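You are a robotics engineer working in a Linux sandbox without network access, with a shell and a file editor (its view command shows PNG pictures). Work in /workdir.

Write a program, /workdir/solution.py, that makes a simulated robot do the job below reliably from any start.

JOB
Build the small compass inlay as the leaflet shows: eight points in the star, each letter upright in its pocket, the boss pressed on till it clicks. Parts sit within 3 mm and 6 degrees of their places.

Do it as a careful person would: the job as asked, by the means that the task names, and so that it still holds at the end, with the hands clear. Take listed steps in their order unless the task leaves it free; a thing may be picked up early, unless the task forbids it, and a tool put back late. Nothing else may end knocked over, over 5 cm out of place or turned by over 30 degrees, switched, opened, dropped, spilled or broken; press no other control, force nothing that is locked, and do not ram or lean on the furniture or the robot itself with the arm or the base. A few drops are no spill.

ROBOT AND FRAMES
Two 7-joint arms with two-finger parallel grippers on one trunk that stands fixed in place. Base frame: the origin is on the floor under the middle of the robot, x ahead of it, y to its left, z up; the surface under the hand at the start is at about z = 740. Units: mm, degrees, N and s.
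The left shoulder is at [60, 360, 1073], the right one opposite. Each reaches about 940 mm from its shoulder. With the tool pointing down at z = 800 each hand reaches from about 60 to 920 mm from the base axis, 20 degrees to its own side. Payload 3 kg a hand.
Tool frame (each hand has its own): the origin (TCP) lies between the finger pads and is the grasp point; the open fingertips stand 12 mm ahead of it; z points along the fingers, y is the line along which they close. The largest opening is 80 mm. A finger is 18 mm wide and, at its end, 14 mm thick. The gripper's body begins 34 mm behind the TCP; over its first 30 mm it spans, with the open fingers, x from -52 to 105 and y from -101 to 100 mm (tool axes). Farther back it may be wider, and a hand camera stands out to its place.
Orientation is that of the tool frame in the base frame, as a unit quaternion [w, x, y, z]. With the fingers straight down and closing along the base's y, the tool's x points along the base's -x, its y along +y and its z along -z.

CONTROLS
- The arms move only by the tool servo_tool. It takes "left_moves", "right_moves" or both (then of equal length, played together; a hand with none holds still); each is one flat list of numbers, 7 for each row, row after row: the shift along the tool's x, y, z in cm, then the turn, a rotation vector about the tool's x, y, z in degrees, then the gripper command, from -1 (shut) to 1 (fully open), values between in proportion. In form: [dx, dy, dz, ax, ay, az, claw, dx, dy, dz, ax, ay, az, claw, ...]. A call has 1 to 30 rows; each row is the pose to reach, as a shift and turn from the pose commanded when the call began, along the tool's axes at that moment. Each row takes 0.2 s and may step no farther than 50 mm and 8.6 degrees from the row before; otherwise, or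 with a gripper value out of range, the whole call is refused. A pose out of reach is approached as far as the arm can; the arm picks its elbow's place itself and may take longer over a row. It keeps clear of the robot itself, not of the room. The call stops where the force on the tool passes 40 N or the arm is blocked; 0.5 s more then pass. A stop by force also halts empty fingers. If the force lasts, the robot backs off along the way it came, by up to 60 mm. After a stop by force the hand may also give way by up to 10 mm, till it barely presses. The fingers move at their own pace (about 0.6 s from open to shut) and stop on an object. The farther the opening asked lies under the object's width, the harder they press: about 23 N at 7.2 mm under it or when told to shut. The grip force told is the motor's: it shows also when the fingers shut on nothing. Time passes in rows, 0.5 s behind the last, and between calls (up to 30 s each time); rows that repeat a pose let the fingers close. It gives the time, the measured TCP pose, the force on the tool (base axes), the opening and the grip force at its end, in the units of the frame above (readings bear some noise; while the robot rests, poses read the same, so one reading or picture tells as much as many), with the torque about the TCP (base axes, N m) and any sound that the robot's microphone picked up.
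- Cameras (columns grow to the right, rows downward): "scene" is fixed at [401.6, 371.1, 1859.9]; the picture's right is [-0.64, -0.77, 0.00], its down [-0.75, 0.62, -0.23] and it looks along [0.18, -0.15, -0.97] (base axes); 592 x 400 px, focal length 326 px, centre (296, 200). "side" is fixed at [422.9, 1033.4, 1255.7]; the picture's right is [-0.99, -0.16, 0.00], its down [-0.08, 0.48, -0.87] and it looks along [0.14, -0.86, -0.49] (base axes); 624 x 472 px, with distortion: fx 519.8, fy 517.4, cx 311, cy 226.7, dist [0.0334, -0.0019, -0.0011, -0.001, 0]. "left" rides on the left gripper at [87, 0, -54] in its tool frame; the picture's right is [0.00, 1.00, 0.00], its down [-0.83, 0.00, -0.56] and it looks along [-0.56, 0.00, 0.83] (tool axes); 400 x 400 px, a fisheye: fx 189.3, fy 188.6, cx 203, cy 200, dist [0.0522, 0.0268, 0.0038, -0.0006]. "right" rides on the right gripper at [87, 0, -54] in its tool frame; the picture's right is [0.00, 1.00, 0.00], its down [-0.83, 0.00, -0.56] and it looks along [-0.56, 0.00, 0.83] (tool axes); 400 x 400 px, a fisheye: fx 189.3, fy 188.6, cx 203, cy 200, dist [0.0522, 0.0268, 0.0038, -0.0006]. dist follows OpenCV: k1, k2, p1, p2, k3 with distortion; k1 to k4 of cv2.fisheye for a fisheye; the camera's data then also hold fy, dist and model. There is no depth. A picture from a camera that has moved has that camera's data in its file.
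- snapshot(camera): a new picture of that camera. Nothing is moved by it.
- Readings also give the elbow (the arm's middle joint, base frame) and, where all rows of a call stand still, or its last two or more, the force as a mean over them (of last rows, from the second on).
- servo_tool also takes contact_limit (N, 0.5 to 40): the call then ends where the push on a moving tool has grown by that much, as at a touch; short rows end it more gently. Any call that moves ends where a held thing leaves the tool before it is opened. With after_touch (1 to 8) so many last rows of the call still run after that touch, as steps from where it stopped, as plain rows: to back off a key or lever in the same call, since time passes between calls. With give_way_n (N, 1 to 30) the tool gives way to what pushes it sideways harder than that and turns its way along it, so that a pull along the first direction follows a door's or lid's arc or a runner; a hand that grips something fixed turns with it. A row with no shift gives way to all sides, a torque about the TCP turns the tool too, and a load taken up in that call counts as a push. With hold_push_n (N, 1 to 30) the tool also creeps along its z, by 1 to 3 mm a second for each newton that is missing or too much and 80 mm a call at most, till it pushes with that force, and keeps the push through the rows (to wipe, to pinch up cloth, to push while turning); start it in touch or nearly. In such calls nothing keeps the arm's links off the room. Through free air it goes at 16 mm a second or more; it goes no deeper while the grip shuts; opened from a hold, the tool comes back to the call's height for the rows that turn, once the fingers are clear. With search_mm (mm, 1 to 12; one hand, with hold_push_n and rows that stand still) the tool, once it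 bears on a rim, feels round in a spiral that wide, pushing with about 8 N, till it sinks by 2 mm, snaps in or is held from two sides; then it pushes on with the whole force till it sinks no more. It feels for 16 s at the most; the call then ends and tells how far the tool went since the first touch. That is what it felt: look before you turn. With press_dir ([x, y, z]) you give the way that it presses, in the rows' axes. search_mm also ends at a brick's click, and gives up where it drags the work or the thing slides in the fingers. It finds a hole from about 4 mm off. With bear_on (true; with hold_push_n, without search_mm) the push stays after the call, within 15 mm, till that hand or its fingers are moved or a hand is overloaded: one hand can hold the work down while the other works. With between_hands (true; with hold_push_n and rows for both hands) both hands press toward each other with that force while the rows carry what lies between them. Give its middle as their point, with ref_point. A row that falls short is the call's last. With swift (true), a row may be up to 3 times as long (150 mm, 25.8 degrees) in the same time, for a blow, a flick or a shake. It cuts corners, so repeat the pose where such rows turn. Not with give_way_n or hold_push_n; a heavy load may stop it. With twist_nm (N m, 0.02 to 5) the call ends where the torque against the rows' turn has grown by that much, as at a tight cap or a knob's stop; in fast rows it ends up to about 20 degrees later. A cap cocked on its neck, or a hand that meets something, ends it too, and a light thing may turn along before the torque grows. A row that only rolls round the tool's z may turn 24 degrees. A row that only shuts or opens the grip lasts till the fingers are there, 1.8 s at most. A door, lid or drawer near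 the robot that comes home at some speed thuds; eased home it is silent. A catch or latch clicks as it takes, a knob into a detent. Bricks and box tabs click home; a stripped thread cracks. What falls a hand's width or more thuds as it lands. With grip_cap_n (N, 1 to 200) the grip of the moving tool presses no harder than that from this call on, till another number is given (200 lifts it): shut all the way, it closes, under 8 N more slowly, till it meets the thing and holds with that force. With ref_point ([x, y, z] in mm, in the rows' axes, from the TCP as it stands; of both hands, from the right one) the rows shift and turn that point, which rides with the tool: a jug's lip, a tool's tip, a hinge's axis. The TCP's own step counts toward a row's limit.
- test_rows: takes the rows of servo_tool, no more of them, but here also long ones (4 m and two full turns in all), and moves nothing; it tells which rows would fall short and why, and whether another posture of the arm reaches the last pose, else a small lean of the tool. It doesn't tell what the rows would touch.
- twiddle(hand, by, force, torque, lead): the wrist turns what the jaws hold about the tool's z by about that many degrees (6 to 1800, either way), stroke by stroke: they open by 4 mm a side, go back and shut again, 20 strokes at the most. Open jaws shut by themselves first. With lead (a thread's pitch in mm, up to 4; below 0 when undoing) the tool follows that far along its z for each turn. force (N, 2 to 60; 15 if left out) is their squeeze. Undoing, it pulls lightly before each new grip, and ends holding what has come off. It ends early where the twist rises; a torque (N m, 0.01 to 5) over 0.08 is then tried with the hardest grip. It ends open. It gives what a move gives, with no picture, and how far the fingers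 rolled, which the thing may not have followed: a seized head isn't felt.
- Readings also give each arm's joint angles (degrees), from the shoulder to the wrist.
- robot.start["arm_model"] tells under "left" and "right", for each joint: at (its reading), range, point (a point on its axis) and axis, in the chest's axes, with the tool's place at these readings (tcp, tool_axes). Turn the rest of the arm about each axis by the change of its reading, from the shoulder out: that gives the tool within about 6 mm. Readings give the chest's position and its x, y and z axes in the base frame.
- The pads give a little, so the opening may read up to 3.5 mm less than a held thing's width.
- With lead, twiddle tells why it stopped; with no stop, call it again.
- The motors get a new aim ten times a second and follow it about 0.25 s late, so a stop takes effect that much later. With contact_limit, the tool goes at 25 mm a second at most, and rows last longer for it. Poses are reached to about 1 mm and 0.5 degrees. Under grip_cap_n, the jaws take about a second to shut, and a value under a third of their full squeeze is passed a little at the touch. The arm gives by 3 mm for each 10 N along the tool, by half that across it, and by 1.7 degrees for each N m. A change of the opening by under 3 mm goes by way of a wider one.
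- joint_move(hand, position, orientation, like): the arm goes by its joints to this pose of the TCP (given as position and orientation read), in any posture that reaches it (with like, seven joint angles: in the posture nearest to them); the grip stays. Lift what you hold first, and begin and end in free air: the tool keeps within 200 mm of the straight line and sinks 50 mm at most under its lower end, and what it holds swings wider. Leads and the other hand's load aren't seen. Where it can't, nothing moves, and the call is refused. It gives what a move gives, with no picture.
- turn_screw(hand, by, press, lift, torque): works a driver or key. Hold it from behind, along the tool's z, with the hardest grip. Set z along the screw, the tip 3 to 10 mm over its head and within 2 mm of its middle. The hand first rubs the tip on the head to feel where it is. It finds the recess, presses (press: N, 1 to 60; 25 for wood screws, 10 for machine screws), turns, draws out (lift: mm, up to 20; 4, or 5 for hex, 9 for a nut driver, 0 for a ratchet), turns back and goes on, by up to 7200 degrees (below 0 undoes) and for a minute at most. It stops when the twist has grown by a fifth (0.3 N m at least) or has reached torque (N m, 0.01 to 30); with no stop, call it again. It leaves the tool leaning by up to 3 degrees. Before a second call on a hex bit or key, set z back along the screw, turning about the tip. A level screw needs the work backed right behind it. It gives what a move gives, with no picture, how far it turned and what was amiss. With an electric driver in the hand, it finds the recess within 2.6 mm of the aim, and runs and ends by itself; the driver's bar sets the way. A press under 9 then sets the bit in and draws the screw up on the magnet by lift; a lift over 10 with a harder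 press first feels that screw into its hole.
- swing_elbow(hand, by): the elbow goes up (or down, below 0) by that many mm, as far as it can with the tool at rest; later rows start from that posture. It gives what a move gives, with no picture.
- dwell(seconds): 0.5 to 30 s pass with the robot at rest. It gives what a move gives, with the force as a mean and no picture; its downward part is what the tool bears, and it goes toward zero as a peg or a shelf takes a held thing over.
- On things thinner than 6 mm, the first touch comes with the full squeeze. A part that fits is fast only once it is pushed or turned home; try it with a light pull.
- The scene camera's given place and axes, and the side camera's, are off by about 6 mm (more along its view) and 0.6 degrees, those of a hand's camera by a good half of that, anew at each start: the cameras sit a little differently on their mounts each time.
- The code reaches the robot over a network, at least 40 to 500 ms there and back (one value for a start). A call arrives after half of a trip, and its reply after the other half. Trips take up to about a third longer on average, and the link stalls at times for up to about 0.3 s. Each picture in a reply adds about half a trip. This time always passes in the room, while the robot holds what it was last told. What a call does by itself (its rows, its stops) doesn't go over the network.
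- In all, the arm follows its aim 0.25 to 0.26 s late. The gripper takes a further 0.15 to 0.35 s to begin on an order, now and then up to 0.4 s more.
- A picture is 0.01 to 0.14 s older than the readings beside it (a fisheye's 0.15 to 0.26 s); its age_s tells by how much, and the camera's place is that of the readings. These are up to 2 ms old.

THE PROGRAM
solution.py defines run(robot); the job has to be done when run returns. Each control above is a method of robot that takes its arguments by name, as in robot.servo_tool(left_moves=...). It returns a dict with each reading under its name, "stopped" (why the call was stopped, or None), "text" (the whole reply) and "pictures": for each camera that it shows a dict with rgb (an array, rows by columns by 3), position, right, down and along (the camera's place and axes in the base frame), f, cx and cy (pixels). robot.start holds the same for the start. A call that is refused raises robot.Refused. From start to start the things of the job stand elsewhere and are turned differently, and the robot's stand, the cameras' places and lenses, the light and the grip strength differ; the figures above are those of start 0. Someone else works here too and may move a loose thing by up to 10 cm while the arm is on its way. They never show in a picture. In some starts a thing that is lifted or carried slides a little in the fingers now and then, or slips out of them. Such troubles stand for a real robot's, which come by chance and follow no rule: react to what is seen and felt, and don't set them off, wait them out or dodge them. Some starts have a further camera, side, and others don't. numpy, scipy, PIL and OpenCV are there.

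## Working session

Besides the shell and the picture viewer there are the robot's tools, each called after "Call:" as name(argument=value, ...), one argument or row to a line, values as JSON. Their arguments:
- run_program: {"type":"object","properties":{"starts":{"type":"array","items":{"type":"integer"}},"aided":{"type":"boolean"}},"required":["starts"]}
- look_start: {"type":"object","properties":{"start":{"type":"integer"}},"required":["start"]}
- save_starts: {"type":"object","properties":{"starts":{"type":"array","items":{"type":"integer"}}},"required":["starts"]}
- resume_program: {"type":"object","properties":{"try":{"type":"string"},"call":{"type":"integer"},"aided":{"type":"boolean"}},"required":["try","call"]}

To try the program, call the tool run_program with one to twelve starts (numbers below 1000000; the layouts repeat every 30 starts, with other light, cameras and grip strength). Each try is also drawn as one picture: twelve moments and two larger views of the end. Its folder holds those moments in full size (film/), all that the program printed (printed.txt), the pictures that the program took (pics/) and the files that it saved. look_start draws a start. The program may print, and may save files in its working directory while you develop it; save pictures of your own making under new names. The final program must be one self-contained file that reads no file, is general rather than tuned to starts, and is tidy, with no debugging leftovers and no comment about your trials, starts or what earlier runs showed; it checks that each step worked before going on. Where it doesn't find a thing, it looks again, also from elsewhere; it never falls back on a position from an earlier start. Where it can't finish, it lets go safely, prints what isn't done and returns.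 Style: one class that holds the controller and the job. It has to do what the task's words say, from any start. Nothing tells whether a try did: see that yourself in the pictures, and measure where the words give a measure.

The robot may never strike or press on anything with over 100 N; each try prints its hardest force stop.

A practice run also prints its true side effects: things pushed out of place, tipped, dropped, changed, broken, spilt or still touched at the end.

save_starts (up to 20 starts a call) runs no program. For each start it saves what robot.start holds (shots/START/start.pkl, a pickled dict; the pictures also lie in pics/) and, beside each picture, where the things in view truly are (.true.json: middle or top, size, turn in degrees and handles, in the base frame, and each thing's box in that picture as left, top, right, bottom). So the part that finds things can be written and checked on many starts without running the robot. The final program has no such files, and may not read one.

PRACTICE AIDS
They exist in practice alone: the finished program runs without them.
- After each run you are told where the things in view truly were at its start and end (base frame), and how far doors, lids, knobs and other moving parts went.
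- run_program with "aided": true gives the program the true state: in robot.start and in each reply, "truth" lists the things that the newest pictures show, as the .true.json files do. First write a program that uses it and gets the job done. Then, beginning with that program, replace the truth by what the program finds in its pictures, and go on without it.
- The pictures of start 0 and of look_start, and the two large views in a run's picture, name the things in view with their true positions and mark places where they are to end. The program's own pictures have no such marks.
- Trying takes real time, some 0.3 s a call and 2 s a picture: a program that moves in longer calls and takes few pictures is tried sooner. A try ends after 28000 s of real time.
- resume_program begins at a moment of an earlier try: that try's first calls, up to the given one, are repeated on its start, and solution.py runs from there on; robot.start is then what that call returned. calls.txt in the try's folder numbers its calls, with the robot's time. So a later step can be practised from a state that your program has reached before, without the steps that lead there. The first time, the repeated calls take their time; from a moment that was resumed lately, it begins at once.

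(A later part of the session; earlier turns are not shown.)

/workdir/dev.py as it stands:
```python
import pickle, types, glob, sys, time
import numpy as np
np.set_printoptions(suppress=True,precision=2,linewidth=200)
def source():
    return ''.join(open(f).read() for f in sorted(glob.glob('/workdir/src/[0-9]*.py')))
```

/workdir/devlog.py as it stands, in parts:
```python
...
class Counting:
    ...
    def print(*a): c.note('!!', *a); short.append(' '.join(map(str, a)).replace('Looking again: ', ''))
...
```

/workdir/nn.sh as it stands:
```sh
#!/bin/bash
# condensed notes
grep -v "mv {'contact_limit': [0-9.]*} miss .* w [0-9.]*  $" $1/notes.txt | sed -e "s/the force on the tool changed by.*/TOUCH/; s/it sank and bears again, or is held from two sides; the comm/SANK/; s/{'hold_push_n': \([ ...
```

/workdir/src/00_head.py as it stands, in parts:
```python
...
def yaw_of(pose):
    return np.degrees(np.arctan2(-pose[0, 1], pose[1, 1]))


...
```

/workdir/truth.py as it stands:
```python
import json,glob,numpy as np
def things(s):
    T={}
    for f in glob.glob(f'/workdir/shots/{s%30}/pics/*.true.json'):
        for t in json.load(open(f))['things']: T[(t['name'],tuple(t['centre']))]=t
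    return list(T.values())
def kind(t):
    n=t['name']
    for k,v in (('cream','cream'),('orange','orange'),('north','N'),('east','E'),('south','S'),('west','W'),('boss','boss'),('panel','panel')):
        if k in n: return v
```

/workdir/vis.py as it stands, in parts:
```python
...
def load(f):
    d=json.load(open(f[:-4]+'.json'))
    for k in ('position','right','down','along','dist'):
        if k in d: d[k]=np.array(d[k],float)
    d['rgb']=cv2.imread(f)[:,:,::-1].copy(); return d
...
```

Call:
run_program(
  starts=[62,68],
  aided=true,
)

```text
start 62: the program ran to its end; ended at 8799 s after 3158 calls; force stops 0; side effects: none; picture: runs/019_start62/film.png
truly, at the start (base frame, mm): routed inlay panel middle [697.0, -15.0, 762.0], turned -90.0 degrees; cream compass point middle [524.0, 407.0, 750.0], turned -53.0 degrees; cream compass point middle [700.0, -268.0, 750.0], turned 13.0 degrees; cream compass point middle [549.0, -238.0, 750.0], turned 100.0 degrees; cream compass point middle [650.0, 262.0, 750.0], turned 60.0 degrees; orange compass point middle [821.0, -241.0, 750.0], turned -52.0 degrees; orange compass point middle [668.0, 457.0, 750.0], turned 17.0 degrees; orange compass point middle [388.0, -286.0, 750.0], turned 99.0 degrees; orange compass point middle [853.0, 403.0, 750.0], turned -23.0 degrees; north letter tile middle [592.0, -360.0, 750.0], turned -34.0 degrees; east letter tile middle [483.0, 88.0, 750.0], turned -134.0 degrees; south letter tile middle [782.0, 271.0, 750.0], turned -5.0 degrees; west letter tile middle [818.0, -352.0, 750.0], turned -47.0 degrees; brass center boss middle [473.0, -388.0, 750.0], turned 122.0 degrees
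truly, at the end (base frame, mm): routed inlay panel middle [697.0, -16.0, 762.0], turned -90.0 degrees; cream compass point middle [625.0, -17.0, 765.0], turned 91.0 degrees; cream compass point middle [742.0, -16.0, 765.0], turned -89.0 degrees; cream compass point middle [685.0, -73.0, 765.0], turned -179.0 degrees; cream compass point middle [682.0, 41.0, 765.0], turned 0.0 degrees; orange compass point middle [725.0, -57.0, 765.0], turned -134.0 degrees; orange compass point middle [642.0, 25.0, 765.0], turned 46.0 degrees; orange compass point middle [643.0, -56.0, 765.0], turned 136.0 degrees; orange compass point middle [724.0, 25.0, 765.0], turned -45.0 degrees; north letter tile middle [813.0, -15.0, 765.0], turned 91.0 degrees; east letter tile middle [569.0, -76.0, 775.0], turned 73.0 degrees; south letter tile middle [553.0, -17.0, 765.0], turned -90.0 degrees; west letter tile middle [682.0, 114.0, 765.0], turned -90.0 degrees; brass center boss middle [473.0, -388.0, 750.0], turned 122.0 degrees; black clamp knob middle [603.0, 535.0, 751.0], turned 90.0 degrees; black clamp knob middle [603.0, 615.0, 751.0], turned 90.0 degrees
truly, parts that move: sample box lid flap turns from 90 (shut) to 0 (open) degrees: 0 at the start, 0 to 0 on the way, 0 at the end; sample box left lid wing turns from 90 (shut) to 0 (open) degrees: 0 at the start, 0 to 0 on the way, 0 at the end; sample box lid turns from 90 (shut) to 0 (open) degrees: 0 at the start, 0 to 0 on the way, 0 at the end; sample box right lid wing turns from 90 (shut) to 0 (open) degrees: 0 at the start, 0 to 0 on the way, 0 at the end
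 part is to be seen. | no E part is to be seen. | no E part is to be seen. | the E part is not where it was seen. | no E part is to be seen. | no E part is to be seen. | no E part is to be seen. | no E part is to be seen. | no E part is to be seen. | the E part is not where it was seen. | no E part is to be seen. | no E part is to be seen. | no E part is to be seen. | Not in place: letter E, boss.

start 68: the program ran to its end; ended at 1597 s after 676 calls; force stops 0; side effects: none; picture: runs/019_start68/film.png
truly, at the start (base frame, mm): routed inlay panel middle [697.0, 135.0, 762.0], turned -90.0 degrees; cream compass point middle [464.0, 387.0, 750.0], turned 179.0 degrees; cream compass point middle [748.0, -63.0, 750.0], turned 93.0 degrees; cream compass point middle [566.0, -381.0, 750.0], turned 152.0 degrees; cream compass point middle [758.0, 407.0, 750.0], turned -89.0 degrees; orange compass point middle [779.0, -232.0, 750.0], turned -107.0 degrees; orange compass point middle [488.0, 572.0, 750.0], turned -117.0 degrees; orange compass point middle [417.0, -82.0, 750.0], turned 44.0 degrees; orange compass point middle [627.0, 372.0, 750.0], turned -28.0 degrees; north letter tile middle [662.0, -104.0, 750.0], turned 85.0 degrees; east letter tile middle [656.0, 461.0, 750.0], turned 107.0 degrees; south letter tile middle [548.0, 370.0, 750.0], turned -15.0 degrees; west letter tile middle [655.0, -216.0, 750.0], turned 94.0 degrees; brass center boss middle [648.0, -295.0, 750.0], turned 173.0 degrees; sample box lid flap middle [603.0, -544.0, 741.0], turned to 0.0 degrees (shut 90.0, open 0.0)
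truly, at the end (base frame, mm): routed inlay panel middle [686.0, 139.0, 762.0], turned -86.0 degrees; cream compass point middle [545.0, 277.0, 757.0], turned 17.0 degrees; cream compass point middle [676.0, 80.0, 765.0], turned -176.0 degrees; cream compass point middle [614.0, 135.0, 765.0], turned 94.0 degrees; cream compass point middle [731.0, 142.0, 765.0], turned -87.0 degrees; orange compass point middle [779.0, -232.0, 750.0], turned -107.0 degrees; orange compass point middle [488.0, 572.0, 750.0], turned -117.0 degrees; orange compass point middle [417.0, -82.0, 750.0], turned 44.0 degrees; orange compass point middle [627.0, 372.0, 750.0], turned -28.0 degrees; north letter tile middle [662.0, -104.0, 750.0], turned 85.0 degrees; east letter tile middle [656.0, 461.0, 750.0], turned 107.0 degrees; south letter tile middle [548.0, 370.0, 750.0], turned -15.0 degrees; west letter tile middle [655.0, -216.0, 750.0], turned 94.0 degrees; brass center boss middle [648.0, -295.0, 750.0], turned 173.0 degrees; sample box left lid wing middle [478.0, -642.0, 741.0], turned to 0.0 degrees (shut 90.0, open 0.0); sample box lid flap middle [603.0, -544.0, 741.0], turned to 0.0 degrees (shut 90.0, open 0.0)
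truly, parts that move: sample box lid flap turns from 90 (shut) to 0 (open) degrees: 0 at the start, 0 to 0 on the way, 0 at the end; sample box left lid wing turns from 90 (shut) to 0 (open) degrees: 0 at the start, 0 to 0 on the way, 0 at the end; sample box lid turns from 90 (shut) to 0 (open) degrees: 0 at the start, 0 to 0 on the way, 0 at the end
n. | a part lies out of reach. | a part lies out of reach. | a part lies out of reach. | a part lies out of reach. | a part lies out of reach. | a part lies out of reach. | a part lies out of reach. | a part lies out of reach. | a part lies out of reach. | Not in place: west point, north-east point, south-east point, south-west point, north-west point, letter N, letter E, letter S, letter W, boss.
```

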